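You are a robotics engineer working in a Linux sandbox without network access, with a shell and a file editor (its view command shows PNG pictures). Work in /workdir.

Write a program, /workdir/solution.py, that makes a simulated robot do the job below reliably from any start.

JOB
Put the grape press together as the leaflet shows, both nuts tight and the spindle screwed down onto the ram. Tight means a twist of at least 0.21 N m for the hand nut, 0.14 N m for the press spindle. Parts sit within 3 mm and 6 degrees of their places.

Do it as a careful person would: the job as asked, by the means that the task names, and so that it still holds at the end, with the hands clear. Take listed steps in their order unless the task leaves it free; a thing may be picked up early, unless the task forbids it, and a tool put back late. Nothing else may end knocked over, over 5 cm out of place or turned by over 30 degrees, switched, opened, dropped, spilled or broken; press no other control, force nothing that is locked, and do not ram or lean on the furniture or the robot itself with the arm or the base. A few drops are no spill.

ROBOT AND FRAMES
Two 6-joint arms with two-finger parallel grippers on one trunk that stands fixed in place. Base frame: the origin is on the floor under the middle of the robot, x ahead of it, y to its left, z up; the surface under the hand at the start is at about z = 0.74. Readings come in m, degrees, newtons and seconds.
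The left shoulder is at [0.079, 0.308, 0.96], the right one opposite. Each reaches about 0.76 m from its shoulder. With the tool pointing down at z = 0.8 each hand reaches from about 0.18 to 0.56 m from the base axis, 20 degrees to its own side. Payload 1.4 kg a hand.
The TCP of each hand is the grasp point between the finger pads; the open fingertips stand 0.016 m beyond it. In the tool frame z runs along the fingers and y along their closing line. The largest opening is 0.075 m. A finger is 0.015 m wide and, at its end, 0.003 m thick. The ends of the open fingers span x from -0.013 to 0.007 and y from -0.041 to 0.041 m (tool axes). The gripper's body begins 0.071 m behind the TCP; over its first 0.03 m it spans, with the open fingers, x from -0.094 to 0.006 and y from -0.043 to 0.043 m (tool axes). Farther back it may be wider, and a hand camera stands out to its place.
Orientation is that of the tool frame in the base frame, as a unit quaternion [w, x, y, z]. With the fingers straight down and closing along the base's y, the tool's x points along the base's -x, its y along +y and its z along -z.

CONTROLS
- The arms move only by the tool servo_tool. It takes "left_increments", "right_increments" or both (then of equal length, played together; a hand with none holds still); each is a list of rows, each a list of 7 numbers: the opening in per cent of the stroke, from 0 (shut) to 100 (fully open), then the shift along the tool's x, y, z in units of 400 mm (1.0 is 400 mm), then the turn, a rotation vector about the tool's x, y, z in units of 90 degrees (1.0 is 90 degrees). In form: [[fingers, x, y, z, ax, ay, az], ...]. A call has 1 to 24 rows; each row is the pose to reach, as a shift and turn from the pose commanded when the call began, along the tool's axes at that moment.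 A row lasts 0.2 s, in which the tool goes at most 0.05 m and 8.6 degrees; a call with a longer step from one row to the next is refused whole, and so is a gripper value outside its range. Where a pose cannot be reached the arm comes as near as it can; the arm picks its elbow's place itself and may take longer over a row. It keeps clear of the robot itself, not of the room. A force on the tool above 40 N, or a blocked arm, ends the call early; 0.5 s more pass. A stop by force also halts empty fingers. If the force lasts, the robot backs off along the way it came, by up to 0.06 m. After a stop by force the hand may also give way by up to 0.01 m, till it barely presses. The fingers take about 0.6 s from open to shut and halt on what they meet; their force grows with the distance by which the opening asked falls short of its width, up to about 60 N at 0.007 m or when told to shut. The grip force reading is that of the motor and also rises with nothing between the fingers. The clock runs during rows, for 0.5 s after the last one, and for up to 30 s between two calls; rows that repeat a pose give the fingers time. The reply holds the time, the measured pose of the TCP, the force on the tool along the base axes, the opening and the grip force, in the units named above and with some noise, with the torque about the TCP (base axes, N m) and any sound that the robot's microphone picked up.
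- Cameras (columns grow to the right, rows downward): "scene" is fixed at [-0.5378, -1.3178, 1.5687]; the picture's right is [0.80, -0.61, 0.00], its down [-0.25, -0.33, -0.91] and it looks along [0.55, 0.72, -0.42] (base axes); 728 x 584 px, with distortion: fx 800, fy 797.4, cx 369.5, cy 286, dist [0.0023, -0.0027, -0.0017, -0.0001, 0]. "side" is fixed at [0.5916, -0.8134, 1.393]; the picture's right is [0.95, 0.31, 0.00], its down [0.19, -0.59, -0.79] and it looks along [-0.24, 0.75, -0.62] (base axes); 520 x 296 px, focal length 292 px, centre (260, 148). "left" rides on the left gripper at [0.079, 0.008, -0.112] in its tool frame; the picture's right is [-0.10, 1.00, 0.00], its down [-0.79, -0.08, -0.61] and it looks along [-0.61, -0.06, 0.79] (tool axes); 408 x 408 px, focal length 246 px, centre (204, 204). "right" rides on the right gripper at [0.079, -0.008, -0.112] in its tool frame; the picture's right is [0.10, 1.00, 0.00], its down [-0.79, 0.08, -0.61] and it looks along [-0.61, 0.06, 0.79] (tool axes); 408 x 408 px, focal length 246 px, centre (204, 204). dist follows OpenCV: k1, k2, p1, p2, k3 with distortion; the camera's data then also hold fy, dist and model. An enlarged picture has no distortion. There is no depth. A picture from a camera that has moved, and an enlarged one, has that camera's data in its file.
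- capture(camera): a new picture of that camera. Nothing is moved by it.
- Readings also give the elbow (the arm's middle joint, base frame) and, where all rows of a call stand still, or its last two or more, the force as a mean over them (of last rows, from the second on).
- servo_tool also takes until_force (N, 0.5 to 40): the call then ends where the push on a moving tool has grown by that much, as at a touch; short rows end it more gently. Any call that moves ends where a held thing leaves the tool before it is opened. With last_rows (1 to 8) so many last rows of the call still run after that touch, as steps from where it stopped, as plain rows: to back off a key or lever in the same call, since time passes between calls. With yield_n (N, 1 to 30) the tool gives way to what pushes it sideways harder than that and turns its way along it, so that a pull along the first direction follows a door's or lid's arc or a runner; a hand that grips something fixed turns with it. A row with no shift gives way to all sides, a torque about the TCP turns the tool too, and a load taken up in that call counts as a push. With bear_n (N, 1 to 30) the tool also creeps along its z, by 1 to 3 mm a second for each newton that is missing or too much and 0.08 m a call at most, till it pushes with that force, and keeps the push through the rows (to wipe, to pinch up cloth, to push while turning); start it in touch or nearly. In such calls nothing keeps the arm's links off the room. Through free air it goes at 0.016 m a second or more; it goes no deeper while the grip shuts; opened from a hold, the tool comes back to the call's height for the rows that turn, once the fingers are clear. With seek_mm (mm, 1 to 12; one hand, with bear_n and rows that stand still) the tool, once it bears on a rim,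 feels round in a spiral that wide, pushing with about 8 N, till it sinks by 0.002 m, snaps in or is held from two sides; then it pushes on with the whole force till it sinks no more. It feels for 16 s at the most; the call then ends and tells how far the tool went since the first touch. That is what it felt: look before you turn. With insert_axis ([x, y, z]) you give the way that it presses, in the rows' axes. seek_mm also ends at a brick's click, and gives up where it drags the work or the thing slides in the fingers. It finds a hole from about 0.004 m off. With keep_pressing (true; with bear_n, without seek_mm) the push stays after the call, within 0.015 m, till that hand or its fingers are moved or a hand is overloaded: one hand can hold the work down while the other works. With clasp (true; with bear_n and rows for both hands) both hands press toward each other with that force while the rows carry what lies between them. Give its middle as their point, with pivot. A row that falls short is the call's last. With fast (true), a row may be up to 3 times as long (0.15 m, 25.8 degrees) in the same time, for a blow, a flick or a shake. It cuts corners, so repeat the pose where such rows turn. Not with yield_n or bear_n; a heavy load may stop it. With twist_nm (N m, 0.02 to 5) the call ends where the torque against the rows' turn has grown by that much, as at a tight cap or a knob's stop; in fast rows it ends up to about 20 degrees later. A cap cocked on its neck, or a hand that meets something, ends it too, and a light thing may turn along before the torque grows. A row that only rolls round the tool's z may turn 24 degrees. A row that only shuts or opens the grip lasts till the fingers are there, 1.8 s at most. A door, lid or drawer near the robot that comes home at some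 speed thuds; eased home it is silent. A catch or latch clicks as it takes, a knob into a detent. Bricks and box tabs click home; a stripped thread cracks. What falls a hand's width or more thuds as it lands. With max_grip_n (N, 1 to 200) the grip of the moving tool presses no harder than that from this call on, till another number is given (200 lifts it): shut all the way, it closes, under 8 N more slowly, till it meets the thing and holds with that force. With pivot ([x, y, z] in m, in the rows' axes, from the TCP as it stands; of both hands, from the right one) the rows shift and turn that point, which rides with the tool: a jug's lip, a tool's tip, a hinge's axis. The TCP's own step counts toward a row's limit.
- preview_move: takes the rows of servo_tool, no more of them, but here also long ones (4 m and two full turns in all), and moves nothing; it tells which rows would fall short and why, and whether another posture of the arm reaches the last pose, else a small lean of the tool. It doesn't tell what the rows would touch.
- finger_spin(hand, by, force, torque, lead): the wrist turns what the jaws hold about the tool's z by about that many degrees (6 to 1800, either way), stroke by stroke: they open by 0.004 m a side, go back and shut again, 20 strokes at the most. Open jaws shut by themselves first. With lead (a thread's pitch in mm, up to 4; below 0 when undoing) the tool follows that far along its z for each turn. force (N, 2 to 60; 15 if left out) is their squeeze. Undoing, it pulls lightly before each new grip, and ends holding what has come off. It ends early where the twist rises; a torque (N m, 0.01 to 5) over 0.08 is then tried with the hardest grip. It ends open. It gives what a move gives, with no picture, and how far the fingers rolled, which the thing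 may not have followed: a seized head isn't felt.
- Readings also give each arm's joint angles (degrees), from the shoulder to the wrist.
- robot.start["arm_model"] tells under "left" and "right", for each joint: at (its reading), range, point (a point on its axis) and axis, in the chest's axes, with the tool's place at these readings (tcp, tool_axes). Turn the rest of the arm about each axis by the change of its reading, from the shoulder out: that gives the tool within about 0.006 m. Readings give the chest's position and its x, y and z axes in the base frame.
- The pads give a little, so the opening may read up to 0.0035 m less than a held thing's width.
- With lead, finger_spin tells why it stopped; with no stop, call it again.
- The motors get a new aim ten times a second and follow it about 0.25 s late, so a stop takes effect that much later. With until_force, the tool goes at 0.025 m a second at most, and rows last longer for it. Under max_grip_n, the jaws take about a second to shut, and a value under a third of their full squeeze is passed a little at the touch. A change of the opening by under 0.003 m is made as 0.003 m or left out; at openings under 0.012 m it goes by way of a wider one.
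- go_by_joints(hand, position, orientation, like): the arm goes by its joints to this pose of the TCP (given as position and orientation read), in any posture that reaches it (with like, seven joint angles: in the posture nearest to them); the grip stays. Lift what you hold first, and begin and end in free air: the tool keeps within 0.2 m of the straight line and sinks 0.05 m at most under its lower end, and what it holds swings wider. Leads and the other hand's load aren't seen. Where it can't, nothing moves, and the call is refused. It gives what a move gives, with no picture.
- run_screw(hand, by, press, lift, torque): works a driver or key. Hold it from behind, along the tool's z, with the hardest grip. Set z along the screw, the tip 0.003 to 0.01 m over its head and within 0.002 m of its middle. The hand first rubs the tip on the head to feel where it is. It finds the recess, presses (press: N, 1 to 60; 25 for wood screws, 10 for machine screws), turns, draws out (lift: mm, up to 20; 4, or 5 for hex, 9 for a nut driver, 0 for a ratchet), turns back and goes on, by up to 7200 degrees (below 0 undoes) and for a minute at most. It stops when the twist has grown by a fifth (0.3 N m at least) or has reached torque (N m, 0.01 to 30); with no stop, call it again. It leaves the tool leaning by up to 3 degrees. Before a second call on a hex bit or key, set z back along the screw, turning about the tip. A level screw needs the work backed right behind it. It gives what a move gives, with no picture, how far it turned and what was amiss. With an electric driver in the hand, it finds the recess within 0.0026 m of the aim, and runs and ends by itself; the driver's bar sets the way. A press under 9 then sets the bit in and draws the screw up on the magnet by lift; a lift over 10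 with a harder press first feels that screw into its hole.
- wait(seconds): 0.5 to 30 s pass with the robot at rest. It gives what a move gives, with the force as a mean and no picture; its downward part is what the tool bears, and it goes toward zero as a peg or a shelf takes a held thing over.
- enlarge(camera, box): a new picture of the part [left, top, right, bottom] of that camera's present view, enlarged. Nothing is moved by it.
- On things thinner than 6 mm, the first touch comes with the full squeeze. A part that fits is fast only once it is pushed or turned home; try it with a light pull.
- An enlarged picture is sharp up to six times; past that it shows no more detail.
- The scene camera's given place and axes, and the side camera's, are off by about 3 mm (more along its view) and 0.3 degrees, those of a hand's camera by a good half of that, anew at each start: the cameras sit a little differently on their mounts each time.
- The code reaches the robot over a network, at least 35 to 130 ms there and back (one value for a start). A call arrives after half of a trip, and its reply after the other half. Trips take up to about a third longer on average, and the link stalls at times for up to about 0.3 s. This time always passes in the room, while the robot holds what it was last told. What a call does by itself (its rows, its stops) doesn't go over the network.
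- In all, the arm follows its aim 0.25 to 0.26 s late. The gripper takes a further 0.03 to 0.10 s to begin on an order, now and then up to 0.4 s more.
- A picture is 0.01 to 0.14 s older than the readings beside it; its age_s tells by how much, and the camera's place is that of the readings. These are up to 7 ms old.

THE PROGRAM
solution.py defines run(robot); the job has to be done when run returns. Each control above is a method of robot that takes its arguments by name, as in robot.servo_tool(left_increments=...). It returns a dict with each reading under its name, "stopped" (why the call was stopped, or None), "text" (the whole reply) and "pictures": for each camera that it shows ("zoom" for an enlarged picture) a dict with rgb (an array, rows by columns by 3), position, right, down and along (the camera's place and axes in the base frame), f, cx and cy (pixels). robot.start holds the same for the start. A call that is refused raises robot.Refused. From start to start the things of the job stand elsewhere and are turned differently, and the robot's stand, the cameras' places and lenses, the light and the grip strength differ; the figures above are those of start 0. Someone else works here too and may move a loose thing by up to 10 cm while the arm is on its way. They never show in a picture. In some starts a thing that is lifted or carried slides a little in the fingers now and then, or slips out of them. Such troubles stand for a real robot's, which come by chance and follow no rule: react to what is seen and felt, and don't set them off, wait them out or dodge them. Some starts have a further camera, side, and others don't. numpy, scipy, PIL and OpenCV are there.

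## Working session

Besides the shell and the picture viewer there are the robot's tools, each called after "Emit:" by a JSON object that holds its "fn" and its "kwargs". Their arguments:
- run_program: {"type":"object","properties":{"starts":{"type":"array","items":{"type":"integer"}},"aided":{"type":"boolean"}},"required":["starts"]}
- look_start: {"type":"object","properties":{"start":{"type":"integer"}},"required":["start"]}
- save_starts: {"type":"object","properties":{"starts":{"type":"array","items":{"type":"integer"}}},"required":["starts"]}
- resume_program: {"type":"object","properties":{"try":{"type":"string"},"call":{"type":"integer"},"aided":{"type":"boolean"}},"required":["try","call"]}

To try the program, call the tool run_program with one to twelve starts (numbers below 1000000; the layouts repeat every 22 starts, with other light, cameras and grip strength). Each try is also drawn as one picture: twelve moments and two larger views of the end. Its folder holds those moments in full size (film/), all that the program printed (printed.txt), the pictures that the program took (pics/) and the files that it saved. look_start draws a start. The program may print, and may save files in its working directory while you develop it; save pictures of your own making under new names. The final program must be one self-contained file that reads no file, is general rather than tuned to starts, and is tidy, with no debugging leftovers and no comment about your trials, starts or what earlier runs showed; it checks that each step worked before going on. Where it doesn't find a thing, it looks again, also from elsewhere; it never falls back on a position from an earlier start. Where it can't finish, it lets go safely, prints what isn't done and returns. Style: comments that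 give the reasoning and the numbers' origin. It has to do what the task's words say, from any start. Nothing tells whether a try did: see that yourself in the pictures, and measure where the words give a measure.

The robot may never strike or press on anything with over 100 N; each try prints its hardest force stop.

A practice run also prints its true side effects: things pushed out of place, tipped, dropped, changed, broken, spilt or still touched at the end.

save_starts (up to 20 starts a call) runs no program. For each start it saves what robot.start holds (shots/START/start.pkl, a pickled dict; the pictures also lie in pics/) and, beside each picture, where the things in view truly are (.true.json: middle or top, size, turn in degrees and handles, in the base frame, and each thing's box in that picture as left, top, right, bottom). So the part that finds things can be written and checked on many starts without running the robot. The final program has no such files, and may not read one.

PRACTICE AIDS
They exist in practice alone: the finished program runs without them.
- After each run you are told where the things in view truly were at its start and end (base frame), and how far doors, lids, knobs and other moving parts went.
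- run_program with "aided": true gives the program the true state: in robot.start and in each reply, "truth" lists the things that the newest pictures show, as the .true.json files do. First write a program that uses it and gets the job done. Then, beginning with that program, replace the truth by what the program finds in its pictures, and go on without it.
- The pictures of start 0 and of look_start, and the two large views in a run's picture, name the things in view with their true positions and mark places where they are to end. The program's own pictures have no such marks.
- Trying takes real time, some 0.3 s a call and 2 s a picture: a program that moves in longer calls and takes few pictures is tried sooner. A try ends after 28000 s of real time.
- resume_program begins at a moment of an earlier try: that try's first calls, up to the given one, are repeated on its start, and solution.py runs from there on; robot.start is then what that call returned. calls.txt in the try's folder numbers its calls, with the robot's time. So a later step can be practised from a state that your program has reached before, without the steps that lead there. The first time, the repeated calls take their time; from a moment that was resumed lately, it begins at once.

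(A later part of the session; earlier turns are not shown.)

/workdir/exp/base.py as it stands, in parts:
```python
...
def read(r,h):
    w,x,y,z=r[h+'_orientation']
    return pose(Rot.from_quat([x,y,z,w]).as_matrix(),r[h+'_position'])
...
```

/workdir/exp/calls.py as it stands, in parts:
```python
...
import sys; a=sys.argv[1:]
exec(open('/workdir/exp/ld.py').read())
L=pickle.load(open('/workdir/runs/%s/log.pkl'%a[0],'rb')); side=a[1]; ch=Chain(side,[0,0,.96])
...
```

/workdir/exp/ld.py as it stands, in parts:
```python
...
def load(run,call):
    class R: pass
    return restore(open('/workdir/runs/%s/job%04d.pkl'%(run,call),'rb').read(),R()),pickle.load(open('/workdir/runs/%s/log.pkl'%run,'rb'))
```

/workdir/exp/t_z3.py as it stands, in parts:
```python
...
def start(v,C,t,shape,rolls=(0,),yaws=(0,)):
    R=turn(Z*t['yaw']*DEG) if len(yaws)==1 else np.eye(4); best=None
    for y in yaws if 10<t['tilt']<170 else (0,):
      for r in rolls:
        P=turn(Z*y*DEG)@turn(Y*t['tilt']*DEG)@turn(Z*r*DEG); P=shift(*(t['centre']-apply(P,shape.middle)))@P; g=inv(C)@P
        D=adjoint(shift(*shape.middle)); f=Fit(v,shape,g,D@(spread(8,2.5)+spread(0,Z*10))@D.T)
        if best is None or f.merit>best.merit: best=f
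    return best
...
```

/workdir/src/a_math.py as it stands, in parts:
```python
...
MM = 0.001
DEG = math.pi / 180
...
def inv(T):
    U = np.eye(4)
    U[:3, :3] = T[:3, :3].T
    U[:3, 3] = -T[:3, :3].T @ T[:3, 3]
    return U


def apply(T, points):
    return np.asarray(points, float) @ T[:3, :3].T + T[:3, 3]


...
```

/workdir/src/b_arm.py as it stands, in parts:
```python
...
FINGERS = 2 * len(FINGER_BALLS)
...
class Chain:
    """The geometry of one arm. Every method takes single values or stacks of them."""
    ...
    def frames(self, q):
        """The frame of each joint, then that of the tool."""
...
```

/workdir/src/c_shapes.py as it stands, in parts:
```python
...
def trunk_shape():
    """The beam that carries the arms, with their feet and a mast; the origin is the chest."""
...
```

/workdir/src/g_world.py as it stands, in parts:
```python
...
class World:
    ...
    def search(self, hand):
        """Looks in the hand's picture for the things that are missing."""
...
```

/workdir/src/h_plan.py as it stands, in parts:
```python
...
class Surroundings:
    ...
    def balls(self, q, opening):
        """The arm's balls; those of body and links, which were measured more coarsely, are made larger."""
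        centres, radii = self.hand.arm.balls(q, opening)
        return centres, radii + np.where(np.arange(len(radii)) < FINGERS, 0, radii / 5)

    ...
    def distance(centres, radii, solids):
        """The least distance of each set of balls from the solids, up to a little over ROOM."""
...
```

```bash
cd /workdir; cat src/g_world.py
```

```text
# ---------------------------------------------------------------------------
# The world: finding the things and keeping track of them
# ---------------------------------------------------------------------------
ARM_REACH = 0.80        # nothing of the job lies farther from both shoulders
HALF_TURN = turn(Z * math.pi)


def along_own(pose, doubt, axes):
    """A covariance given along other axes and about their origin, told along the pose's own."""
    A = adjoint(inv(pose) @ axes)
    return A @ doubt @ A.T


class Thing(Frame):
    def __init__(self, belief, kind):
        super().__init__(belief, None, UPRIGHT, np.zeros((6, 6)))
        self.kind, self.shape = kind, kind.shape
        self.found = False      # and not lost since
        self.socket = None      # the place that it sits in, unless that is the bare table
        self.home = None        # the place that it was last taken from
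        self.lost_at = None     # where it was when it got lost; until it is picked up, it may lie at any slant

    @property
    def middle(self):
        return apply(self.pose, self.shape.middle)

    @property
    def known(self):
        return self.found and self.root.found

    @property
    def root(self):
        """The thing at the bottom of those that it sits on."""
        return self.parent.root if isinstance(self.parent, Thing) else self

    @property
    def held(self):
        return self.known and isinstance(self.parent, Hand)

    @property
    def place(self):
        """Where it is, as a Socket with the way out of it."""
        if self.socket:
            return Socket(self.parent, self.kind, inv(self.parent.pose) @ self.kind.stance(self.pose),
                          self.socket.stops / MM, self.socket.guided)
        return Socket(None, self.kind, self.kind.stance(self.pose))

    @property
    def grip(self):
        """The Grip that it is truly held in, with a round thing's roll taken out."""
        pose = inv(self.local)
        roll = math.atan2(pose[0, 1], pose[1, 1]) * self.kind.round
        return Grip(turn(Z * roll) @ pose, self.parent.arm.opening)

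    def play(self, mm, degrees):
        """The covariance of sliding so far: any way in the fingers, else across the table, but for a part that fell."""
        if not self.held:
            fallen = 0.4 * (self.lost_at is not None)
            mm, degrees = np.array([1, 1, fallen]) * mm, np.array([fallen, fallen, 1]) * degrees
        return along_own(self.pose, spread(mm, degrees), shift(*self.middle))


def over(depth):
    """The stops for a part that a rod or hole takes over `depth` mm above its seat."""
    return (0, depth + 11, 2.5), (0, depth + 3, 0.8)


class Socket:
    """A place for a kind of part: on the press, in a holder or, with no owner, on the table.

    `stops` are the points on the way in at which to look and correct: mm along its x, mm upward, and how
    near the part has to be there. A `guided` part is led by a rod or hole from the last stop on.
    """

    def __init__(self, owner, kind, local, stops=((0, 25, 6), (0, 6, 2.5)), guided=False, wobble=0):
        self.owner, self.kind, self.local, self.guided, self.wobble = owner, kind, local, guided, wobble
        self.stops = np.array(stops) * MM

    @property
    def pose(self):
        return self.owner.pose @ self.local if self.owner else self.local

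    @property
    def way(self):
        """The stops as shifts in the base frame."""
        return self.stops[:, :2] @ (self.pose[:3, [0, 2]].T if self.owner else np.array([X, Z]))

    def miss(self, thing):
        """The step from this place to the thing, leaving out turns that make no difference."""
        step = min((step_to(self.pose @ S, thing.pose) for S in self.kind.turns), key=lambda s: norm(s[3:]))
        step[5] *= not self.kind.round
        return step


class Camera(Frame):
    def __init__(self, belief, hand, picture):
        self.given = inv(hand.arm.read) @ camera_pose(picture)
        super().__init__(belief, hand, self.given, spread(2, 0.25))
        self.name, self.whole = hand.arm.side, View.of(picture)
        # The gripper's body, low in the middle of the picture, is a neutral grey.
        height, width = picture["rgb"].shape[:2]
        body = picture["rgb"][3 * height // 4:, 3 * width // 8:5 * width // 8].mean(axis=(0, 1))
        self.balance = body.mean() / body

    def shows(self, tools, points):
        """The share of the points that lie in the picture's upper half, clear of the gripper, for a stack of tool poses."""
        seen_at = np.linalg.inv(tools @ self.local)[..., :3, :] @ np.c_[points, np.ones(len(points))].T
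        pixels = self.whole.project(seen_at.swapaxes(-1, -2))
        return (self.whole.inside(pixels) & (pixels[..., 1] < self.whole.centre[1])).mean(axis=-1)


class World:
    def __init__(self, robot):
        self.robot, self.belief = robot, Belief()
        self.hands = [Hand(self.belief, Arm(robot, side)) for side in ("left", "right")]
        self.cameras = {hand: Camera(self.belief, hand, robot.start["pictures"][hand.arm.side]) for hand in self.hands}
        self.things = [Thing(self.belief, kind) for kind in KINDS for _ in range(kind.count)]
        self.trunk = trunk_shape(), shift(*robot.start["chest position"])
        self.leads = []         # spots that are worth a look for what is missing
        self.trodden = []       # points on which things have stood, so the table is there
        self.thorough = False   # whether things are looked for that may have fallen
        holder, stand = self.one(HOLDER), self.one(TUBE_STAND)
        self.racks = [Socket(stand, TUBE, shift(0, y * MM, PEG_FOOT * MM), over(PEG_TOP - PEG_FOOT), True)
                      for y in (-PEG_Y, PEG_Y)]
        self.racks += [Socket(holder, STAPLE, shift(x * MM, 0, (HOLDER_TOP - LEG) * MM), over(LEG), True)
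                       for x in STAPLE_HOLES]
        self.racks += [Socket(holder, SPINDLE, shift(SPINDLE_HOLE * MM, 0, 0), over(HOLDER_TOP), True)]
        self.sockets = list(self.racks)     # and the places in the press that have been worked on

    def all(self, kind):
        return [thing for thing in self.things if thing.kind is kind]

    def one(self, kind):
        return self.all(kind)[0]

    def known(self, but=()):
        return [thing for thing in self.things if thing.known and thing not in but]

    def doubt(self, frame, other):
        """How far off the one may be, sideways, as seen from the other."""
        return math.sqrt(np.linalg.eigvalsh(self.belief.doubt_between(frame, other)[:3, :3])[-1])

    def sitter(self, socket):
        return next((thing for thing in self.known() if thing.socket is socket), None)

    def grasp(self, hand, thing, grip):
        """The pads bring a part to their middle and square it up; along them it stays where it was."""
        error = min((step_to(thing.place.pose @ S @ grip.pose, hand.pose) for S in thing.kind.turns), key=norm)
        squared = error * [0, 1, 0, 1, 0, 1]
        self.trodden.append(apply(thing.pose, thing.shape.skin))
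        thing.home, thing.lost_at = thing.socket or thing.place, None
        self.belief.attach(thing, hand)
        thing.local, thing.socket = moved(UPRIGHT, squared) @ thing.local, None
        doubt = spread(1, (2.5, 2, 2.5)) + np.outer(squared, squared) / 3
        self.belief.loosen(thing, along_own(thing.pose, doubt, hand.pose))
        hand.arm.carry(thing.kind.mass, apply(thing.local, thing.shape.middle))

    def release(self, thing, place):
        self.belief.attach(thing, place.owner)
        thing.socket = place if place.owner else None
        self.belief.loosen(thing, spread(1.5, 1.5))

    def bed(self, thing, place):
        """A part that seems to lie on its seat lies flat on it. That leaves the pictures only two axes to tell."""
        miss = place.miss(thing) * [0, 0, 1, 1, 1, 0]
        if place.owner and abs(miss[2]) < 5 * MM and norm(miss[3:]) < 5 * DEG:
            weight = np.diag([0, 0, 1, 1, 1, 0]) @ np.linalg.inv(spread(0.4, 0.5))
            self.belief.fuse(thing, place.owner, moved(thing.local, -miss), weight)

    def lose(self, thing):
        self.leads.append(thing.middle)
        self.thorough = True
        if thing.lost_at is None and thing.kind.mass:
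            thing.lost_at = thing.middle
        self.belief.attach(thing, None)
        thing.found, thing.socket = False, None

    # --- pictures

    def picture(self, camera, points=None):
        """A new View: the whole picture, or enlarged to the given points in the base frame."""
        if points is None:
            picture = self.robot.capture(camera=camera.name)["pictures"][camera.name]
        else:
            whole, points = camera.whole, apply(inv(camera.pose), points)
            pixels = np.clip(whole.project(points), 0, whole.size)
            low, high = pixels.min(axis=0), pixels.max(axis=0)
            least = max(1 / 6, whole.focal / max(points[:, 2].mean(), 0.1) / FINEST)
            size = np.floor(whole.size * np.clip(((high - low) / whole.size).max(), least, 1))
            corner = np.round(np.clip((low + high - size) / 2, 0, whole.size - size))
            box = [int(v) for v in (*corner, *(corner + size))]
            picture = self.robot.enlarge(camera=camera.name, box=box)["pictures"]["zoom"]
        # The camera's place has more digits than the hand's reading.
        arm = camera.parent.arm
        arm.read = camera_pose(picture) @ inv(camera.given)
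        arm.q = arm.joints(arm.read)
        for hand in self.hands:
            hand.age()
        return View.of(picture, camera.balance)

    def robot_balls(self, camera):
        """The balls of both arms in a camera's frame, without those round the camera itself."""
        centres, radii = map(np.concatenate, zip(*(hand.arm.balls(hand.q, hand.arm.opening) for hand in self.hands)))
        centres = apply(inv(camera.pose), centres)
        ahead = centres[:, 2] > radii + 0.012
        return centres[ahead], radii[ahead] + 0.8 * MM

    def cover(self, camera, shape, pose, but):
        """A test of which points (camera's frame) on a shape are hidden by the robot or by other things."""
        middle, to_camera = apply(pose, shape.middle), inv(camera.pose)

        def in_the_way(centres, radii):
            along = np.clip(centres @ middle / (middle @ middle), 0, 1)
            return lengths(centres - along[..., None] * middle) < radii + shape.radius + 0.03

        centres, radii = self.robot_balls(camera)
        near = in_the_way(centres, radii)
        centres, radii = centres[near], radii[near]
        solids = [(thing.shape, to_camera @ thing.pose) for thing in self.things
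                  if thing is not but and (thing.known or (thing.found and thing.root is but))]
        solids = [(s, inv(T)) for s, T in solids if in_the_way(apply(T, s.middle), s.extent)]

        def hidden(points):
            along = np.clip(points @ centres.T / (points ** 2).sum(axis=1)[:, None], 0, 1)
            covered = (lengths(centres - along[..., None] * points[:, None]) < radii).any(axis=1)
            for solid, T in solids:
                covered |= solid.hides(apply(T, points), T[:3, 3])
            return covered
        return hidden

    def in_sight(self, hand, tool, thing):
        """Whether, from this pose of the tool, the things round about leave most of a thing free to be seen."""
        points, eye = apply(thing.pose, thing.shape.skin[:30]), (tool @ self.cameras[hand].local)[:3, 3]
        hidden = np.zeros(len(points), bool)
        for other in self.known():
            if other.root is not thing.root and norm(other.middle - eye) < norm(thing.middle - eye) + other.shape.extent:
                hidden |= other.shape.hides(apply(inv(other.pose), points), apply(inv(other.pose), eye))
        return hidden.mean() < 0.3

    def fit(self, view, camera, thing, extra=0, near=None):
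        """The best Fit of a thing, searched for as widely as it is in doubt and by `extra` more, or just `near` a pose."""
        guess, shape = inv(camera.pose) @ thing.pose, thing.shape
        doubt = self.belief.doubt_between(thing, camera) + extra
        start, reach = (guess, None) if near is None else (near, 1.5 * MM)
        hidden = self.cover(camera, shape, start, thing)
        if thing.kind is DISH and view.focal / norm(start[:3, 3]) > 800:     # its holes are then 3 pixels wide
            return SieveFit(view, shape, guess, doubt, hidden, start)
        unrolled = np.diag([1, 1, 1, 1, 1, 0.01 if thing.kind.round else 1])
        lobed = thing.kind.round and thing.kind.period and doubt[5, 5] > (5 * DEG) ** 2
        rolls = np.arange(-2, 2) * thing.kind.period / 4 * DEG if lobed else [0]
        fits = [Fit(view, shape, guess, doubt, hidden, pose @ turn(Z * roll), reach)
                for pose, roll in itertools.product(variants(view, shape, start, unrolled @ doubt @ unrolled), rolls)]
        return max(fits, key=lambda fit: fit.merit)

    def take(self, fit, frame, camera):
        """Takes a Fit into the filter, unless it is too poor for what it claims. True if it was taken."""
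        # Shapes and edges are true only to tenths of a mm, and less in depth.
        middle = shift(*fit.shape.middle)
        sight = (inv(middle) @ inv(fit.pose))[:3, 3]
        floor = spread(0.15, 0.15 + 0.02 / fit.shape.radius)
        floor[:3, :3] += np.outer(sight, sight) * (0.002 + 0.12 * MM / fit.shape.radius) ** 2
        soften = np.linalg.inv(np.eye(6) + fit.weight @ along_own(UPRIGHT, floor, middle))
        weight = soften @ fit.weight
        step = step_to(inv(camera.pose) @ frame.pose, fit.pose)
        surprise = step @ np.linalg.solve(np.eye(6) + weight @ self.belief.doubt_between(frame, camera), weight) @ step
        if surprise > 25 and isinstance(frame, Thing):
            # Five times the doubt: either the fit is wrong, or the thing has moved and the arm mustn't be blamed for it.
            if norm(sight) > 0.3 and not (fit.sure and fit.share > 0.6):
                return False
            step = adjoint(inv(middle)) @ step
            self.belief.loosen(frame, frame.play(norm(step[:3]) / MM, norm(step[3:]) / DEG))
        self.belief.fuse(frame, camera, fit.pose, weight, soften @ fit.pull)
        return True

    def track(self, view, camera, thing):
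        """Measures a thing in a picture. True if it was seen, False if it is plainly gone, else None."""
        points = apply(inv(camera.pose) @ thing.pose, thing.shape.skin)
        if not (view.inside(view.project(points)) & (points[:, 2] > 0.02)).any():
            return None
        fit = self.fit(view, camera, thing, spread(0.7, 0.5))
        if thing.kind is DISH and not isinstance(fit, SieveFit):
            return None
        plain = fit.share > 0.6 or (thing.held and fit.share > 0.25)
        near = norm(points.mean(axis=0)) < 0.38
        if (plain and not fit.sure) or (near and fit.share > 0.25 and fit.support < 0.63):
            wider = self.fit(view, camera, thing, thing.play(6, 7) + spread(0.7, 0.5))
            fit = wider if wider.merit > fit.merit + 0.1 and wider.support > 0.85 else fit
        if fit.pixels > 50 and fit.support > 0.63 and fit.colour > (0.3 if fit.support > 0.9 else 0.55):
            return self.take(fit, thing, camera) or None
        return False if plain and near and fit.merit < 0.85 and fit.support < 0.63 else None

    def see_fingers(self, view, camera):
        """Finds how the camera truly sits on its hand, from the fingers in its picture."""
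        hand, shape = camera.parent, fingers_shape(camera.parent.arm.opening)
        guess = inv(camera.local)
        solids = [(thing.shape, inv(thing.pose) @ camera.pose) for thing in self.known()]
        fit = Fit(view, shape, guess, self.belief.doubt_between(hand, camera) + spread(0.3, 0.1),
                  lambda points: np.any([s.hides(apply(T, points), T[:3, 3]) for s, T in solids] + [points[:, 2] < 0], axis=0))
        if fit.support > 0.7 and fit.share > 0.7:
            self.take(fit, hand, camera)

    def look(self, hand, things=(), closely=None):
        """Measures all that the hand's camera shows, then `things` again, enlarged to the points `closely`.

        Returns those of them that were seen. Loose things that are plainly gone are forgotten.
        """
        camera = self.cameras[hand]
        view = self.picture(camera)
        if not any(thing.held for thing in self.things):
            self.see_fingers(view, camera)
        seen = set()
        for thing in self.known():
            # The same view errs the same way again, so older pictures mustn't outweigh the newest.
            self.belief.loosen(thing, thing.play(0.2, 0.2) if thing.held else thing.play(0.1, 0.03))
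            found = self.track(view, camera, thing)
            seen |= {thing} if found else set()
            if found is False and not thing.held and not thing.socket:
                self.lose(thing)
        if closely is not None:
            view = self.picture(camera, closely)
            seen |= {thing for thing in things if thing.known and self.track(view, camera, thing)}
        return seen

    # --- searching

    def clashes(self, kind, pose, camera):
        """Whether a thing at this pose would lie inside a known one, or mostly behind them."""
        points, eye = apply(pose, kind.shape.spots[:80]), camera.pose[:3, 3]
        inside, behind = np.zeros((2, len(points)), bool)
        for other in self.known():
            T = inv(other.pose)
            if norm(other.middle - pose[:3, 3]) < other.shape.extent + 2 * kind.shape.radius + 0.2:
                inside |= other.shape.distance(apply(T, points)) < 1.5 * MM
                behind |= other.shape.hides(apply(T, points), apply(T, eye))
        return inside.mean() > 0.15 or behind.mean() > 0.6

    def likely(self, view, camera, kind, cells, pitch):
        """Those of the cells (base frame) that the picture shows with some of the kind's colour.

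        With each comes a reduced picture in which the kind is small, and the reach in it of half a pitch.
        """
        middles, radius = apply(inv(camera.pose), cells), kind.shape.radius
        scales = view.focal / np.maximum(middles[:, 2], 1e-3)
        shown = view.inside(view.project(middles), -scales[:, None] * pitch / 2)
        shown &= (middles[:, 2] > 0.12) & (lengths(middles) < 0.8)
        for cell, middle, scale in zip(cells[shown], middles[shown], scales[shown]):
            level = view.reduced(radius * scale / 26)
            scale *= level.focal / view.focal
            reach = min(math.ceil(0.62 * pitch * scale), WIDEST_SCAN)
            near = int(reach + 0.7 * radius * scale)
            x, y = np.maximum(np.round(level.project(middle)).astype(int) - near, 0)
            around = level.layers[:, y:y + 2 * near, x:x + 2 * near]
            cue = around[SLANTS + kind.stuff] * (around[:SLANTS].max(axis=0) > 0.3 if kind.stuff >= PALE else 1)
            if cue.sum() > 0.08 * (radius * scale) ** 2:
                yield cell, level, reach

    def propose(self, view, camera, kind):
        """Poses on the table at which the picture suggests a thing of this kind, the likeliest first."""
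        shape, to_camera, eye = kind.shape, inv(camera.pose), camera.pose[:3, 3]
        pitch = max(0.04, 0.6 * shape.radius)
        poses = kind.lying(12 if shape.radius > 0.04 else 20, kind.rests + kind.falls * self.thorough)
        height = apply(poses[0], shape.middle)[2]
        cells = np.array([(x, y, height) for x in np.arange(-0.4, 0.95, pitch) for y in np.arange(-1.1, 1.1, pitch)])
        away = np.min([lengths((cells - hand.arm.base)[:, :2]) for hand in self.hands], axis=0)
        found = [(*match(level, shape, to_camera @ shift(*cell * (X + Y)) @ pose, reach), pose) for cell, level, reach in
                 self.likely(view, camera, kind, cells[away < ARM_REACH + shape.extent / 2], pitch) for pose in poses]
        proposals = []
        for score, guess, pose in sorted(found, key=lambda entry: -entry[0])[:80]:
            middle, ray = apply(pose, shape.middle), apply(camera.pose @ guess, shape.middle) - eye
            pose = shift(*(eye + ray * (middle - eye)[2] / ray[2] - middle)) @ pose
            again = any(norm(gap(pose, other) * [1, 1, 1, 0.1, 0.1, 0.1]) < 0.012 for other in proposals)
            if score > 0.4 and len(proposals) < 8 and not again and not self.clashes(kind, pose, camera):
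                proposals.append(pose)
        return proposals

    def headroom(self, points):
        """How far points are from the table and from the things on it."""
        return np.min([points[..., 2] - TABLE] + [thing.shape.distance(apply(inv(thing.pose), points))
                                                  for thing in self.known() if not thing.held], axis=0)

    def perch(self, shape, pose, eye):
        """The pose, slid along the line of sight to where the shape comes to rest on something; None if that is far."""
        sight = apply(pose, shape.middle) - eye
        slides = np.linspace(-0.2, 0.2, 33)[:, None] * sight
        # Its slant is known only roughly, so a few points may dip in.
        free = (self.headroom(apply(pose, shape.skin[:70]) + slides[:, None]) < 0).mean(axis=1) < 0.04
        stops = np.flatnonzero(free[:-1] & ~free[1:])
        return shift(*slides[stops[np.abs(stops - 16).argmin()]]) @ pose if len(stops) else None

    def propped(self, shape, pose):
        """Whether a shape would stay as it lies: its middle has to be amid the points at which it touches."""
        points = apply(pose, shape.skin)
        touching = points[self.headroom(points) < 9 * MM, :2].astype(np.float32)
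        return len(touching) > 2 and cv2.pointPolygonTest(cv2.convexHull(touching), apply(pose, shape.middle)[:2].tolist(), True) > -12 * MM

    def propose_fallen(self, view, camera, thing):
        """Poses, at any slant, in which a lost part may lie on or against other things."""
        shape, to_camera, eye = thing.shape, inv(camera.pose), camera.pose[:3, 3]
        pitch = max(0.04, 0.6 * shape.radius)
        steps = np.arange(-0.2, 0.21, pitch)
        cells = np.array([(x, y, TABLE + z) for x in thing.lost_at[0] + steps for y in thing.lost_at[1] + steps
                          for z in (0.025, 0.065, 0.105, 0.145)])
        near = np.any([other.shape.distance(apply(inv(other.pose), cells)) < shape.radius for other in self.known()], axis=0)
        found = [(*match(level, shape, to_camera @ shift(*cell) @ pose, reach), level) for cell, level, reach in
                 self.likely(view, camera, thing.kind, cells[near], pitch) for pose in thing.kind.tumbles]
        tried, proposals = [], []
        for _, guess, level in sorted(found, key=lambda entry: -entry[0])[:400]:
            if len(tried) < 60 and all(norm(gap(guess, other) * [1, 1, 0.2, 0.1, 0.1, 0.1]) > 0.012 for other in tried):
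                tried.append(guess)
                score, guess = climb(level, shape, guess)
                pose = self.perch(shape, camera.pose @ guess, eye)
                if pose is not None and not self.clashes(thing.kind, pose, camera) and self.propped(shape, pose):
                    proposals.append((match(level, shape, to_camera @ pose, 2)[0], pose))
        return [pose for _, pose in sorted(proposals, key=lambda entry: -entry[0])[:10]]

    def suppose(self, thing, pose, socket=None, mm=8, degrees=4):
        """Starts the thing's estimate afresh, in a socket or on the table, free to have slid and turned so far."""
        owner = socket and socket.owner
        thing.socket = socket
        self.belief.restart(thing, owner, inv(owner.pose) @ pose if owner else pose, spread(0.3, 0.3))
        rolling = spread(0, Z * 20 * thing.kind.round)
        self.belief.loosen(thing, rolling + (spread(1, 1) if socket else thing.play(mm, degrees)))

    def search(self, hand):
        """Looks in the hand's picture for the things that are missing."""
        camera = self.cameras[hand]
        view = self.picture(camera)
        for centre, radius in zip(*self.robot_balls(camera)):
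            cv2.circle(view.blind, np.round(view.project(centre)).astype(int).tolist(),
                       int(view.focal * radius / centre[2]) + 2, 1.0, -1)
        for kind in KINDS:
            missing = [thing for thing in self.all(kind) if not thing.found]
            # A tube on its peg looks like one on the table farther off, so its stand has to be known first.
            if not missing or (kind is TUBE and not self.one(TUBE_STAND).known):
                continue
            options = [(s.pose, s) for s in self.sockets if s.kind is kind and s.owner.known and not self.sitter(s)]
            options += [(pose, None) for pose in self.propose(view, camera, kind)]
            if missing[0].lost_at is not None:
                options += [(pose, None) for pose in self.propose_fallen(view, camera, missing[0])]
            hints, glimpses = [], []
            for pose, socket in options:
                self.suppose(missing[0], pose, socket)
                fit = self.fit(view, camera, missing[0])
                # A corner of one white block looks like a corner of the other.
                whole = fit.share > (0.85 if kind in (HOLDER, TUBE_STAND) else 0.5)
                if whole and fit.support > 0.65 and fit.colour > 0.6:
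                    hints.append((fit, pose, socket))
                elif fit.share > 0.35 and fit.sure:
                    glimpses.append((fit.merit, apply(pose, kind.shape.middle)))
            hints.sort(key=lambda hint: -hint[0].merit)
            while hints and missing:
                first = hints[0][0].pose
                rivals = [hint for hint in hints if norm(np.cross(unit(apply(first, kind.shape.middle)),
                                                                  apply(hint[0].pose, kind.shape.middle))) < 0.03]
                hints = [hint for hint in hints if not any(hint is rival for rival in rivals)]
                if not self.clashes(kind, camera.pose @ first, camera) and self.confirm(missing[0], camera, rivals):
                    missing.pop(0)
            if missing and glimpses:
                self.leads.append(max(glimpses, key=lambda glimpse: glimpse[0])[1])

    def confirm(self, thing, camera, rivals):
        """Accepts the best of rival readings of one spot, if an enlarged picture bears it out."""
        corners = apply(camera.pose @ rivals[0][0].pose, thing.shape.skin)
        view = self.picture(camera, np.vstack([corners + 0.006, corners - 0.006]))
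        closer = []
        for fit, pose, socket in rivals[:5]:
            self.suppose(thing, pose, socket)
            closer.append((self.fit(view, camera, thing, near=fit.pose), pose, socket))
        fit, pose, socket = max(closer, key=lambda hint: hint[0].merit + 0.1 * bool(hint[2]))
        if thing.kind in (PAN, HOLDER):
            # Only a spout or some holes tell these from their half turn.
            self.suppose(thing, pose @ HALF_TURN)
            turned = self.fit(view, camera, thing, near=fit.pose @ HALF_TURN)
            if abs(turned.support - fit.support) < 0.03:
                return False
            fit, pose = (turned, pose @ HALF_TURN) if turned.support > fit.support else (fit, pose)
        thing.found = fit.support > 0.72 and fit.colour > 0.8
        if thing.found:
            self.suppose(thing, pose, socket, 50, 20)
            self.take(fit, thing, camera)
        return thing.found
```

```bash
cd /workdir; cat exp/selfmap.py; grep -n "def trunk_shape" -A14 src/c_shapes.py; cat exp/ld.py; cat exp/dbg.py; python3 - <<'E'
import pickle,collections
d=pickle.load(open('/workdir/runs/029_start15/self.pkl','rb'))
print(len(d)); print(collections.Counter(t[:200] for q,t in d).most_common(8))
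E
```

```text
def _run(robot):
    job=Job(robot); w=job.world; rng=np.random.default_rng(1); out=[]
    job.workers[w.hands[1]].park()
    hand=w.hands[0]; arm=hand.arm
    while len(out)<700:
        q=rng.uniform([-75,-45,90,-40,-45,-110],[110,45,170,86,45,110])*DEG
        if len(out)%2: q[5]*=0.35
        T=arm.tool(q)
        if not(0.745<T[2,3]<1.05 and -0.35<(180*DEG-q[1:4].sum())<1.2): continue
        c,r=arm.balls(q,0.03)
        d=(w.trunk[0].distance(apply(inv(w.trunk[1]),c))-r)[:-11].min(); e=(lengths(c[:-11]-arm.base-[0,0,0.03])-r[:-11]).min()
        if d<-0.012 or (d>0.04 and e>0.12): continue
        D=inv(arm.command)@T
        r=robot.preview_move(left_increments=[[40,*(D[:3,3]/0.4).tolist(),*(turn_of(D)/(90*DEG)).tolist()]])
        out.append((q,r['text']))
    pickle.dump(out,open('self.pkl','wb')); print(out[0][1][:300])
344:def trunk_shape():
345-    """The beam that carries the arms, with their feet and a mast; the origin is the chest."""
346-    s = Shape(50)
347-    s.box(BLACK, (-80, -432, -172), (169, 432, -110))
348-    s.ring(BLACK, -46, 0, 0, 30, -110, 800)
349-    for y in (-300, 300):
350-        s.ring(BLACK, 60, y, 0, 40, -110, 0)
351-    return s.done()
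import glob,os,sys
os.chdir('/tmp')
exec(''.join(open(f).read() for f in sorted(glob.glob(os.environ.get('SRC','/workdir/src')+'/*.py')) if 'dbg' not in f)+open('/workdir/exp/dbg.py').read())
def load(run,call):
    class R: pass
    return restore(open('/workdir/runs/%s/job%04d.pkl'%(run,call),'rb').read(),R()),pickle.load(open('/workdir/runs/%s/log.pkl'%run,'rb'))


# ======== development hooks
import pickle,time,traceback,sys
np.set_printoptions(precision=1,suppress=True,linewidth=200)
_L=open('say.txt','w'); G={'pic':0,'call':0,'t':0,'truth':[]}
def say(*a): print('[%d]'%G['call'],*a,file=_L,flush=True)
def v6(s): return '(%s|%s)'%(' '.join('%.1f'%(x/MM) for x in s[:3]),' '.join('%.1f'%(x/DEG) for x in s[3:]))
NAMES={'press pan':PAN,'strainer dish':DISH,'basket half':HALF,'brass staple':STAPLE,'spacer tube':TUBE,'press ram':RAM,'crossbar':BAR,'hand nut':NUT,'press spindle':SPINDLE,'spacer holder':TUBE_STAND,'press parts holder':HOLDER,'press leaflet':LEAFLET}
CEN={PAN:(0,-14,85),HALF:(32,0,42.5),LEAFLET:(0,159,-19.5)}
def centre(kind,pose): return apply(pose,np.array(CEN[kind])*MM if kind in CEN else kind.shape.middle)
class Spy:
    def __init__(s,r): s.r=r; s.start=r.start; s.log=[]; s.Refused=r.Refused
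    def __getattr__(s,n):
        def f(**k):
            G['call']+=1
            try: r=getattr(s.r,n)(**k)
            except s.Refused as e: say('REFUSED',n,e); raise
            G['last']=r; G['t']=r.get('time_s',G['t'])
            if r.get('pictures') and 'truth' in r: t=r['truth']; G['truth']=t['things'] if isinstance(t,dict) else t
            if r.get('pictures'):
                p=next(iter(r['pictures'].values())); G['npic']=G.get('npic',-1)+1; G.setdefault('pics',[]).append((G['npic'],{a:b for a,b in p.items() if a!='rgb'},k.get('box'),G['call']))
            if r.get('stopped'): say('STOP',r['stopped'])
            snd=[l for l in r.get('text','').splitlines() if 'sound' in l.lower() or 'heard' in l.lower()]
            if snd: say('SOUND',snd)
            s.log.append((n,k,{a:b for a,b in r.items() if a not in('pictures','truth')})); return r
        return f
def wrapm(cls,name,before=None,after=None):
    f=getattr(cls,name)
    def g(s,*a,**k):
        if before: before(s,*a,**k)
        r=f(s,*a,**k)
        if after: after(s,r,*a,**k)
        return r
    setattr(cls,name,g)
def tr(thing):
    c=[t for t in G['truth'] if NAMES.get(t['name']) is thing.kind]
    return min(c,key=lambda t:norm(centre(thing.kind,thing.pose)-t['centre'])) if c else None
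def flush_pic():
    if G.get('im') is not None and G.get('drawn'): cv2.imwrite('ov%04d.jpg'%G['imcall'],G['im'],[cv2.IMWRITE_JPEG_QUALITY,85])
    G['im']=None
def _pic(s,view,camera,points=None):
    flush_pic(); G['im']=cv2.resize(view.rgb.astype('u1')[...,::-1],None,fx=1.5,fy=1.5,interpolation=cv2.INTER_CUBIC); G['imcall']=G['call']; G['drawn']=0; G['zoom']=points is not None
wrapm(World,'picture',after=_pic)
def status(fit,im,k=1.5):
    v=fit.view; k=len(im)/v.size[1]; o=fit.shape.outline(inv(fit.pose)[:3,3]); p,l=o[:2]; ok=v.inside(v.project(apply(fit.pose,p)))
    if fit.hidden: ok&=~fit.hidden(l)
    if ok.sum()<2: return
    px,nr,_=trace(v,fit.pose,o.only(ok)); off,cl=v.edges_near(px,nr,2)
    for u,o,c in zip((px+.5)*k-.5,off,cl): cv2.circle(im,tuple((u*16).round().astype(int)),16,(0,255,0) if c>.25 and abs(o)<1.3 else (255,128,0) if c>.25 else (0,0,255),-1,cv2.LINE_AA,4)
def _fit(s,fit,view,camera,thing,*a,**k): G['fit']=fit; G.setdefault('fits',[]).append(fit)
wrapm(World,'fit',after=_fit)
_track=World.track
def track(s,view,camera,thing):
    G['fit']=None; G['fits']=[]; b=inv(camera.pose)@thing.pose; r=_track(s,view,camera,thing); f=G['fit']
    if f is not None and f.pixels>0:
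        status(f,G['im']); G['drawn']=1
        if thing in G.get('watch',()) or r is False:
            G.setdefault('notes',[]).append('%s%s %s %.2f/%.2f/%.2f d%.1f'%('z:' if G['zoom'] else '',thing.kind.name.split()[-1][:4],{True:'ok',False:'GONE',None:'no'}[r],f.share,f.support,f.colour,norm(apply(inv(camera.pose)@thing.pose,thing.shape.middle)-apply(b,thing.shape.middle))/MM))
    return r
World.track=track
_study=Worker.glance
def study(s,thing,place=None,*a,**k):
    G['watch']=[thing]+([place.owner] if place and place.owner else []); G['notes']=[]
    try: return _study(s,thing,place,*a,**k)
    finally:
        o=''; t=tr(thing)
        if place:
            o='miss'+v6(place.miss(thing)); tp=place.owner and tr(place.owner)
            if t and tp:
                R=turn(-Z*tp['yaw']*DEG)[:3,:3]; e=place.owner.pose[:3,:3].T@(centre(thing.kind,thing.pose)-centre(place.owner.kind,place.owner.pose))-R@np.subtract(t['centre'],tp['centre']); o+=' err%s t%s'%(e/MM,t['tilt'])
        elif t: o='tilt%s'%t['tilt']
        say('  study',', '.join(G['notes']),o); G['watch']=[]; flush_pic()
Worker.glance=study
def lean(T): return math.acos(-T[2,2])/DEG
wrapm(Worker,'pick',lambda s,t,g:say('PICK',s.arm.side,t.kind.name,'at',t.middle/MM,'cost %.1f'%g.cost,'t=%.0f'%G['t']),lambda s,r,t,g:say(' held',v6(step_to(g.square.pose,t.grip.pose)),'open %.1f'%(s.arm.opening/MM),'tilt %.0f'%lean(s.hand.pose)))
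wrapm(Worker,'put',lambda s,t,p:say('PUT',s.arm.side,t.kind.name,p.owner and p.owner.kind.name,p.pose[:3,3]/MM,'t=%.0f'%G['t']))
wrapm(Worker,'settle',lambda s,*a:G.update(c0=G['call'],e0=gap(s.hand.pose,a[0])),lambda s,r,T,*a:say('   settle',v6(G['e0']),G['call']-G['c0'],v6(gap(s.hand.pose,T))))
wrapm(Worker,'creep',lambda s,*a:G.update(c0=G['call']),lambda s,r,T,w:say('   creep',w/MM,G['call']-G['c0'],'lag %.1f'%(r/MM),v6(gap(T,s.hand.pose))))
wrapm(Worker,'screw',lambda s,t,th,g,a:say('SCREW',s.arm.side,t.kind.name,'lean %.0f'%lean(g.pose),a[[0,-1]]/DEG,'t=%.0f'%G['t']))
wrapm(Worker,'lower',None,lambda s,r,T,*a:say('   lower',r,v6(gap(T,s.hand.pose))))
wrapm(Worker,'travel',lambda s,q:G.update(c0=G['call']),lambda s,r,q:say('   travel',G['call']-G['c0'],v6(gap(s.arm.tool(q),s.hand.pose))))
def _conf(s,r,thing,camera,rivals):
    t=tr(thing); f=max(G['fits'],key=lambda f:f.merit); g=rivals[0][0]; P=camera.pose@f.pose; e=t and (centre(thing.kind,P)-t['centre'])/MM
    if G.get('im') is not None: status(f,G['im']); G['drawn']=1
    say('  confirm',thing.kind.name,r,'%.2f/%.2f/%.2f'%(g.share,g.support,g.colour),'z %.2f/%.2f'%(f.support,f.colour),np.round(centre(thing.kind,P)/MM),'tilt %.0f'%(math.acos(min(1,P[2,2]))/DEG),e,'WRONG' if t and thing.kind is not LEAFLET and r!=(norm(e)<25) else '')
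wrapm(World,'confirm',lambda *a:G.update(fits=[]),_conf)
wrapm(Job,'survey',None,lambda s,r,*a:say('SURVEY missing',[t.kind.name for t in s.world.things if not t.known]))
_ti=Trouble.__init__
def _tinit(s,*a):
    _ti(s,*a)
    if 'no hand gets' not in a[0]: say('TROUBLE',*a); print('T%d'%G['call'],*a)
Trouble.__init__=_tinit
import io,base64,zlib
def _consts():
    c={'SIEVE':SIEVE}
    for i,k in enumerate(KINDS):
        c['k%d'%i]=k; c['s%d'%i]=k.shape
        for j,g in enumerate(k.grips): c['g%d_%d'%(i,j)]=g
    return c
def snapshot(job,name):
    ids={id(v):k for k,v in _consts().items()}; ids[id(job.world.robot)]='robot'
    for k,v in list(globals().items()):
        if isinstance(v,type) and v.__module__==Job.__module__: ids[id(v)]='C:'+k
    class P(pickle.Pickler):
        def persistent_id(s,o): return ids.get(id(o))
    for c in job.world.cameras.values(): c.whole.rgb=c.whole.tones=c.whole.blind=None
    P(open(name,'wb')).dump(job)
def restore(data,robot):
    c=dict(_consts(),robot=robot)
    class U(pickle.Unpickler):
        def persistent_load(s,k): return globals()[k[2:]] if k.startswith('C:') else c[k]
    return U(io.BytesIO(data)).load()
def _snap(s,goal):
    G['job']=s
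    if G.get('skip'): return
    say('GOAL',goal.kind.name); snapshot(s,'job%04d.pkl'%G['call'])
wrapm(Job,'complete',_snap)
wrapm(Worker,'tug',lambda s,p,g:say('TUG',s.arm.side,p.pose[:3,3]/MM,yaw_of(p.pose)/DEG),lambda s,r,p,g:say(' TUGGED',p.pose[:3,3]/MM,yaw_of(p.pose)/DEG))
wrapm(World,'lose',lambda s,t:say('LOSE',t.kind.name,t.middle/MM))
EV=[]
def _code(place):
    job=G['job']
    if place is None: return None
    if place.owner is None: return ('table',KINDS.index(place.kind),place.local)
    for i,r in enumerate(job.world.racks):
        if r is place: return ('rack',i)
    for i,st in enumerate(job.steps):
        for j,g in enumerate(st):
            if g is place: return ('goal',i,j)
            if getattr(g,'start',None) is place: return ('start',i,j)
def _th(t): return (KINDS.index(t.kind),t.middle,t.held)
def event(cls,name,enc):
    f=getattr(cls,name)
    def g(s,*a,**k):
        if G.get('inev'): return f(s,*a,**k)
        w=G['job'].world; G['inev']=1; G['pics']=[]; e=dict(name=name,call=G['call'],arms=[(h.arm.q.copy(),h.arm.read.copy(),h.arm.opening) for h in w.hands],**enc(s,*a,**k))
        try: return f(s,*a,**k)
        finally: G['inev']=0; e['pics']=G['pics']; e['truth']=G['truth']; EV.append(e)
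    setattr(cls,name,g)
event(World,'look',lambda s,h,*a:dict(side=h.arm.side))
event(World,'search',lambda s,h,*a:dict(side=h.arm.side))
event(Worker,'study',lambda s,t,p=None:dict(side=s.arm.side,thing=_th(t),place=_code(p)))
event(Worker,'glance',lambda s,t,p=None,m=0:dict(side=s.arm.side,thing=_th(t),place=_code(p)))
event(World,'bed',lambda s,t,p:dict(thing=_th(t),place=_code(p)))
event(World,'grasp',lambda s,h,t,g:dict(side=h.arm.side,thing=_th(t),grip=g.pose))
event(World,'release',lambda s,t,p:dict(thing=_th(t),place=_code(p)))
wrapm(Job,'__init__',None,lambda s,r,robot:G.update(job=s))
RESUME=None
def _resumed(robot):
    G['call']=RESUME[0]; job=restore(zlib.decompress(base64.b64decode(RESUME[1])),robot); G['job']=job
    if len(RESUME)>2: return RESUME[2](job)
    print(job.assemble()); job.persist(job.clear_hands,tries=3)
_run0=run
def _run(robot): return _resumed(robot) if RESUME else _run0(robot)
def run(robot):
    robot=Spy(robot); t0=time.time(); c0=time.process_time()
    try: _run(robot)
    except BaseException: say(traceback.format_exc()); print(traceback.format_exc()[-120:])
    finally:
        flush_pic(); pickle.dump(robot.log,open('log.pkl','wb')); pickle.dump((robot.start,EV),open('events.pkl','wb')); print('calls',G['call'],'real %.0f cpu %.0f sim %.0f'%(time.time()-t0,time.process_time()-c0,G['t']))

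_follow=Arm.follow
def _fol(s,path,*a,**k):
    r=_follow(s,path,*a,**k)
    if G.get('clutched'): say('   twist',G['clutched'],r,(s.torque*100).round(),v6(gap(s.tool(path[-1]),s.read)))
    return r
Arm.follow=_fol
wrapm(Arm,'fingers',lambda s,w,**k:G.update(clutched=0))
wrapm(Worker,'clutch',None,lambda s,r,t,f:G.update(clutched=round(f)))
_pf0=World.propose_fallen
def _pf1(s,view,camera,thing):
    t0=time.time(); r=_pf0(s,view,camera,thing); t=[t for t in G['truth'] if NAMES.get(t['name']) is thing.kind]
    say('  fallen',thing.kind.name,'%.0fs'%(time.time()-t0),*[(*np.round(centre(thing.kind,p)/MM).astype(int).tolist(),round(math.acos(min(1,p[2,2]))/DEG)) for p in r[:3]],'true',*[(*np.round(np.array(x['centre'])/MM).astype(int).tolist(),x['tilt']) for x in t]); return r
World.propose_fallen=_pf1
700
[('every row is in reach', 427), ("left hand would fall short: row 1 (row 1: the arm would meet the robot's body; short by 0.032 m and 6.0 degrees; no clear posture reaches the last pose from here; it does with the tool turned by [-14.", 2), ("left hand would fall short: row 1 (row 1: the arm would meet the robot's body; short by 0.008 m and 1.0 degrees; no clear posture reaches the last pose from here; it does with the tool turned by [-10.", 1), ("left hand would fall short: row 1 (row 1: the arm would meet the robot's body; short by 0.092 m and 12.0 degrees; no clear posture reaches the last pose from here)", 1), ("left hand would fall short: row 1 (row 1: the arm would meet the robot's body; short by 0.074 m and 28.0 degrees; no clear posture reaches the last pose from here)", 1), ("left hand would fall short: row 1 (row 1: the arm would meet the robot's body; short by 0.081 m and 44.0 degrees; no clear posture reaches the last pose from here)", 1), ("left hand would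 fall short: row 1 (row 1: the arm would meet the robot's body; short by 0.083 m and 8.0 degrees; no clear posture reaches the last pose from here)", 1), ("left hand would fall short: row 1 (row 1: the arm would meet the robot's body; short by 0.071 m and 27.0 degrees; no clear posture reaches the last pose from here)", 1)]
```

```bash
cd /workdir; export OMP_NUM_THREADS=1 OPENBLAS_NUM_THREADS=1; cat > exp/selfan.py <<'E'
exec(open('/workdir/exp/ld.py').read())
import re
d=pickle.load(open('/workdir/runs/029_start15/self.pkl','rb'))
st=pickle.load(open('/workdir/shots/15/start.pkl','rb')); chest=np.array(st['chest position']); ch=Chain('left',chest)
print(chest, collections.Counter(re.sub(r'[-\d.]+','#',t)[:250] for q,t in d).most_common(12))
Q=np.array([q for q,t in d]); ok=np.array([t.startswith('every') for q,t in d]); bad=np.array(['no clear posture' in t for q,t in d])
print(ok.sum(),bad.sum(),(~ok&~bad).sum())
c,r=ch.balls(Q,0.03); tk=trunk_shape(); D=tk.distance(c-chest)-r
names=['fing']*FINGERS+['body']*16+['roll']*2+['stalk']*6+['cam']+['up']*3+['fore']*6+['wrist']*2; names=np.array(names)
print(len(names),len(r))
dm=D[:,names!='up'].min(axis=1)/MM
for lo in range(-15,60,5): m=(dm>=lo)&(dm<lo+5); print(lo,ok[m].sum(),bad[m].sum())
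print('far bad')
for i in np.flatnonzero(bad&(dm>22))[:45]:
    fr=ch.frames(Q[i]); cam=c[i][names=='cam'][0]
    print((Q[i]/DEG).round(),'%.0f'%dm[i],names[D[i].argmin()],'cam in yaw',(apply(inv(fr[0]),cam)/MM).round(),'in up',(apply(inv(fr[1]),cam)/MM).round(),re.search(r'short by ([\d.]+)',d[i][1]).group(1))
E
python3 exp/selfan.py
```

```text
[-0. -0.  1.] [('every row is in reach', 427), ("left hand would fall short: row # (row #: the arm would meet the robot's body; short by # m and # degrees; no clear posture reaches the last pose from here; it does with the tool turned by [#, #, #] degrees about the base axes)", 165), ("left hand would fall short: row # (row #: the arm would meet the robot's body; short by # m and # degrees; no clear posture reaches the last pose from here)", 73), ("left hand would fall short: row # (row #: the arm would meet the robot's body; short by # m and # degrees; another posture of the arm reaches the last pose)", 31), ('left hand would fall short: row # (row #: joint # at its end (# is at the shoulder); short by # m and # degrees; another posture of the arm reaches the last pose)', 2), ('left hand would fall short: row # (row #: joint # at its end (# is at the shoulder); short by # m and # degrees; no clear posture reaches the last pose from here; it does with the tool turned by [#, #, #] degrees about the base axes)', 1), ('left hand would fall short: row # (row #: joint #, # at its end (# is at the shoulder); short by # m and # degrees; another posture of the arm reaches the last pose)', 1)]
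427 239 34
132 132
-15 0 24
-10 1 42
-5 3 49
0 8 25
5 13 26
10 21 23
15 28 10
20 43 8
25 27 11
30 43 11
35 54 4
40 11 1
45 17 2
50 13 1
55 13 1
far bad
[-55. -30. 146.  64.  12.  18.] 28 fing cam in yaw [13. 36. 48.] in up [19. 36. 45.] 0.043
[ 48. -31. 151.  33.   4. -18.] 22 cam cam in yaw [ 68. -35.  -4.] in up [ 39. -35. -28.] 0.016
[ 77. -30. 151.  53.  36. -12.] 28 cam cam in yaw [ 11. -42.  42.] in up [ 13. -42.  41.] 0.03
[-33. -21. 139.  69. -13.   5.] 46 fing cam in yaw [28. 28. 87.] in up [39. 28. 78.] 0.014
[ 63. -41. 157.  51. -41.  15.] 30 cam cam in yaw [-10.  61.  38.] in up [ 2. 61. 48.] 0.129
[-54. -27. 149.  63.  38.  11.] 23 cam cam in yaw [ 4. -2. 37.] in up [ 3. -2. 41.] 0.104
[ 52. -34. 140.  79.  29.  22.] 32 fing cam in yaw [-7. 27. 78.] in up [22. 27. 79.] 0.044
[ 32. -33. 143.  47.  -4.   6.] 26 cam cam in yaw [53. 24. 36.] in up [47. 24. 12.] 0.012
[ 46. -32. 138.  77.  34.  -3.] 48 body cam in yaw [ -6. -25. 109.] in up [ 37. -25. 106.] 0.02
[ -9. -35. 136.  81. -12.  36.] 35 fing cam in yaw [ 16.  90. 132.] in up [ 73.  90. 110.] 0.017
[ -2. -10. 146.  64. -35.  -5.] 27 fing cam in yaw [29. 23. 63.] in up [19. 23. 60.] 0.032
[ 13. -30. 152.  32. -18. -23.] 26 cam cam in yaw [ 75. -27. -19.] in up [ 38. -27. -44.] 0.017
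[ 63. -31. 147.  60. -11.  41.] 29 fing cam in yaw [46. 99. 64.] in up [55. 99. 41.] 0.022
[  9. -37. 149.  49. -14.  15.] 24 cam cam in yaw [31. 50. 33.] in up [28. 50. 20.] 0.004
[ 61. -25. 140.  82. -34.  -4.] 32 body cam in yaw [ -2.  25. 120.] in up [ 31.  25. 118.] 0.084
[ 36. -41. 145.  49.  13. -17.] 29 cam cam in yaw [ 38. -39.  41.] in up [ 40. -39.  19.] 0.013
[ 67. -27. 139.  84.  37.  -2.] 40 body cam in yaw [ -7. -24. 128.] in up [ 35. -24. 126.] 0.018
[-62. -20. 163. -14.  36. -29.] 26 fing cam in yaw [113. -73. -50.] in up [ 70. -73. -79.] 0.236
[109. -43. 142.  46.  28.   8.] 29 cam cam in yaw [60.  2. 38.] in up [55.  2.  0.] 0.063
[ 16. -28. 142.  70.  -6.  30.] 35 body cam in yaw [29. 76. 86.] in up [48. 76. 72.] 0.011
[ 11. -27. 136.  83.  21.  69.] 26 fing cam in yaw [79. 99. 61.] in up [80. 99. 28.] 0.024
[ 50. -20. 144.  72.  38. -23.] 30 body cam in yaw [ 23. -62. 113.] in up [ 43. -62. 105.] 0.006
[ -60.  -23.  137.   85.  -34. -107.] 43 body cam in yaw [135. -80.  16.] in up [112. -80. -30.] 0.024
[-71. -36. 140.  82.  17. 104.] 34 fing cam in yaw [141. 106.  59.] in up [132. 106. -24.] 0.116
[  9. -41. 140.  76. -14. -14.] 35 fing cam in yaw [-18. -11.  86.] in up [ 28. -11.  89.] 0.043
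[  8. -23. 142.  53.  10. -15.] 37 cam cam in yaw [ 50. -34.  47.] in up [ 46. -34.  31.] 0.017
[ 33. -41. 139.  74. -11. -22.] 36 fing cam in yaw [ -8. -32.  83.] in up [ 33. -32.  81.] 0.029
[ 89. -32. 140.  51. -24. -13.] 32 cam cam in yaw [56. -0. 44.] in up [54. -0. 18.] 0.082
[ 13. -30. 142.  78.  31.  24.] 33 fing cam in yaw [-0. 29. 72.] in up [18. 29. 72.] 0.048
[ 30. -19. 142.  64.  17.   5.] 30 fing cam in yaw [32.  6. 60.] in up [31.  6. 53.] 0.034
[-56. -22. 148.  70. -39.  35.] 25 body cam in yaw [ 41.  92. 121.] in up [ 65.  92. 104.] 0.004
[105. -35. 144.  66.  24. -19.] 34 body cam in yaw [  2. -50.  80.] in up [ 31. -50.  76.] 0.006
[ 68. -17. 136.  77. -28. -19.] 55 fing cam in yaw [ 30. -10.  96.] in up [ 39. -10.  89.] 0.033
[ -8. -33. 134.  82.  36.  -3.] 61 up cam in yaw [ -8. -26. 129.] in up [ 46. -26. 124.] 0.039
[ 58. -25. 147.  66. -43.   1.] 40 body cam in yaw [ 7. 38. 79.] in up [22. 38. 77.] 0.089
[-41. -43. 137.  63.  -6. -10.] 59 up cam in yaw [ 17. -11.  73.] in up [ 47. -11.  55.] 0.048
```

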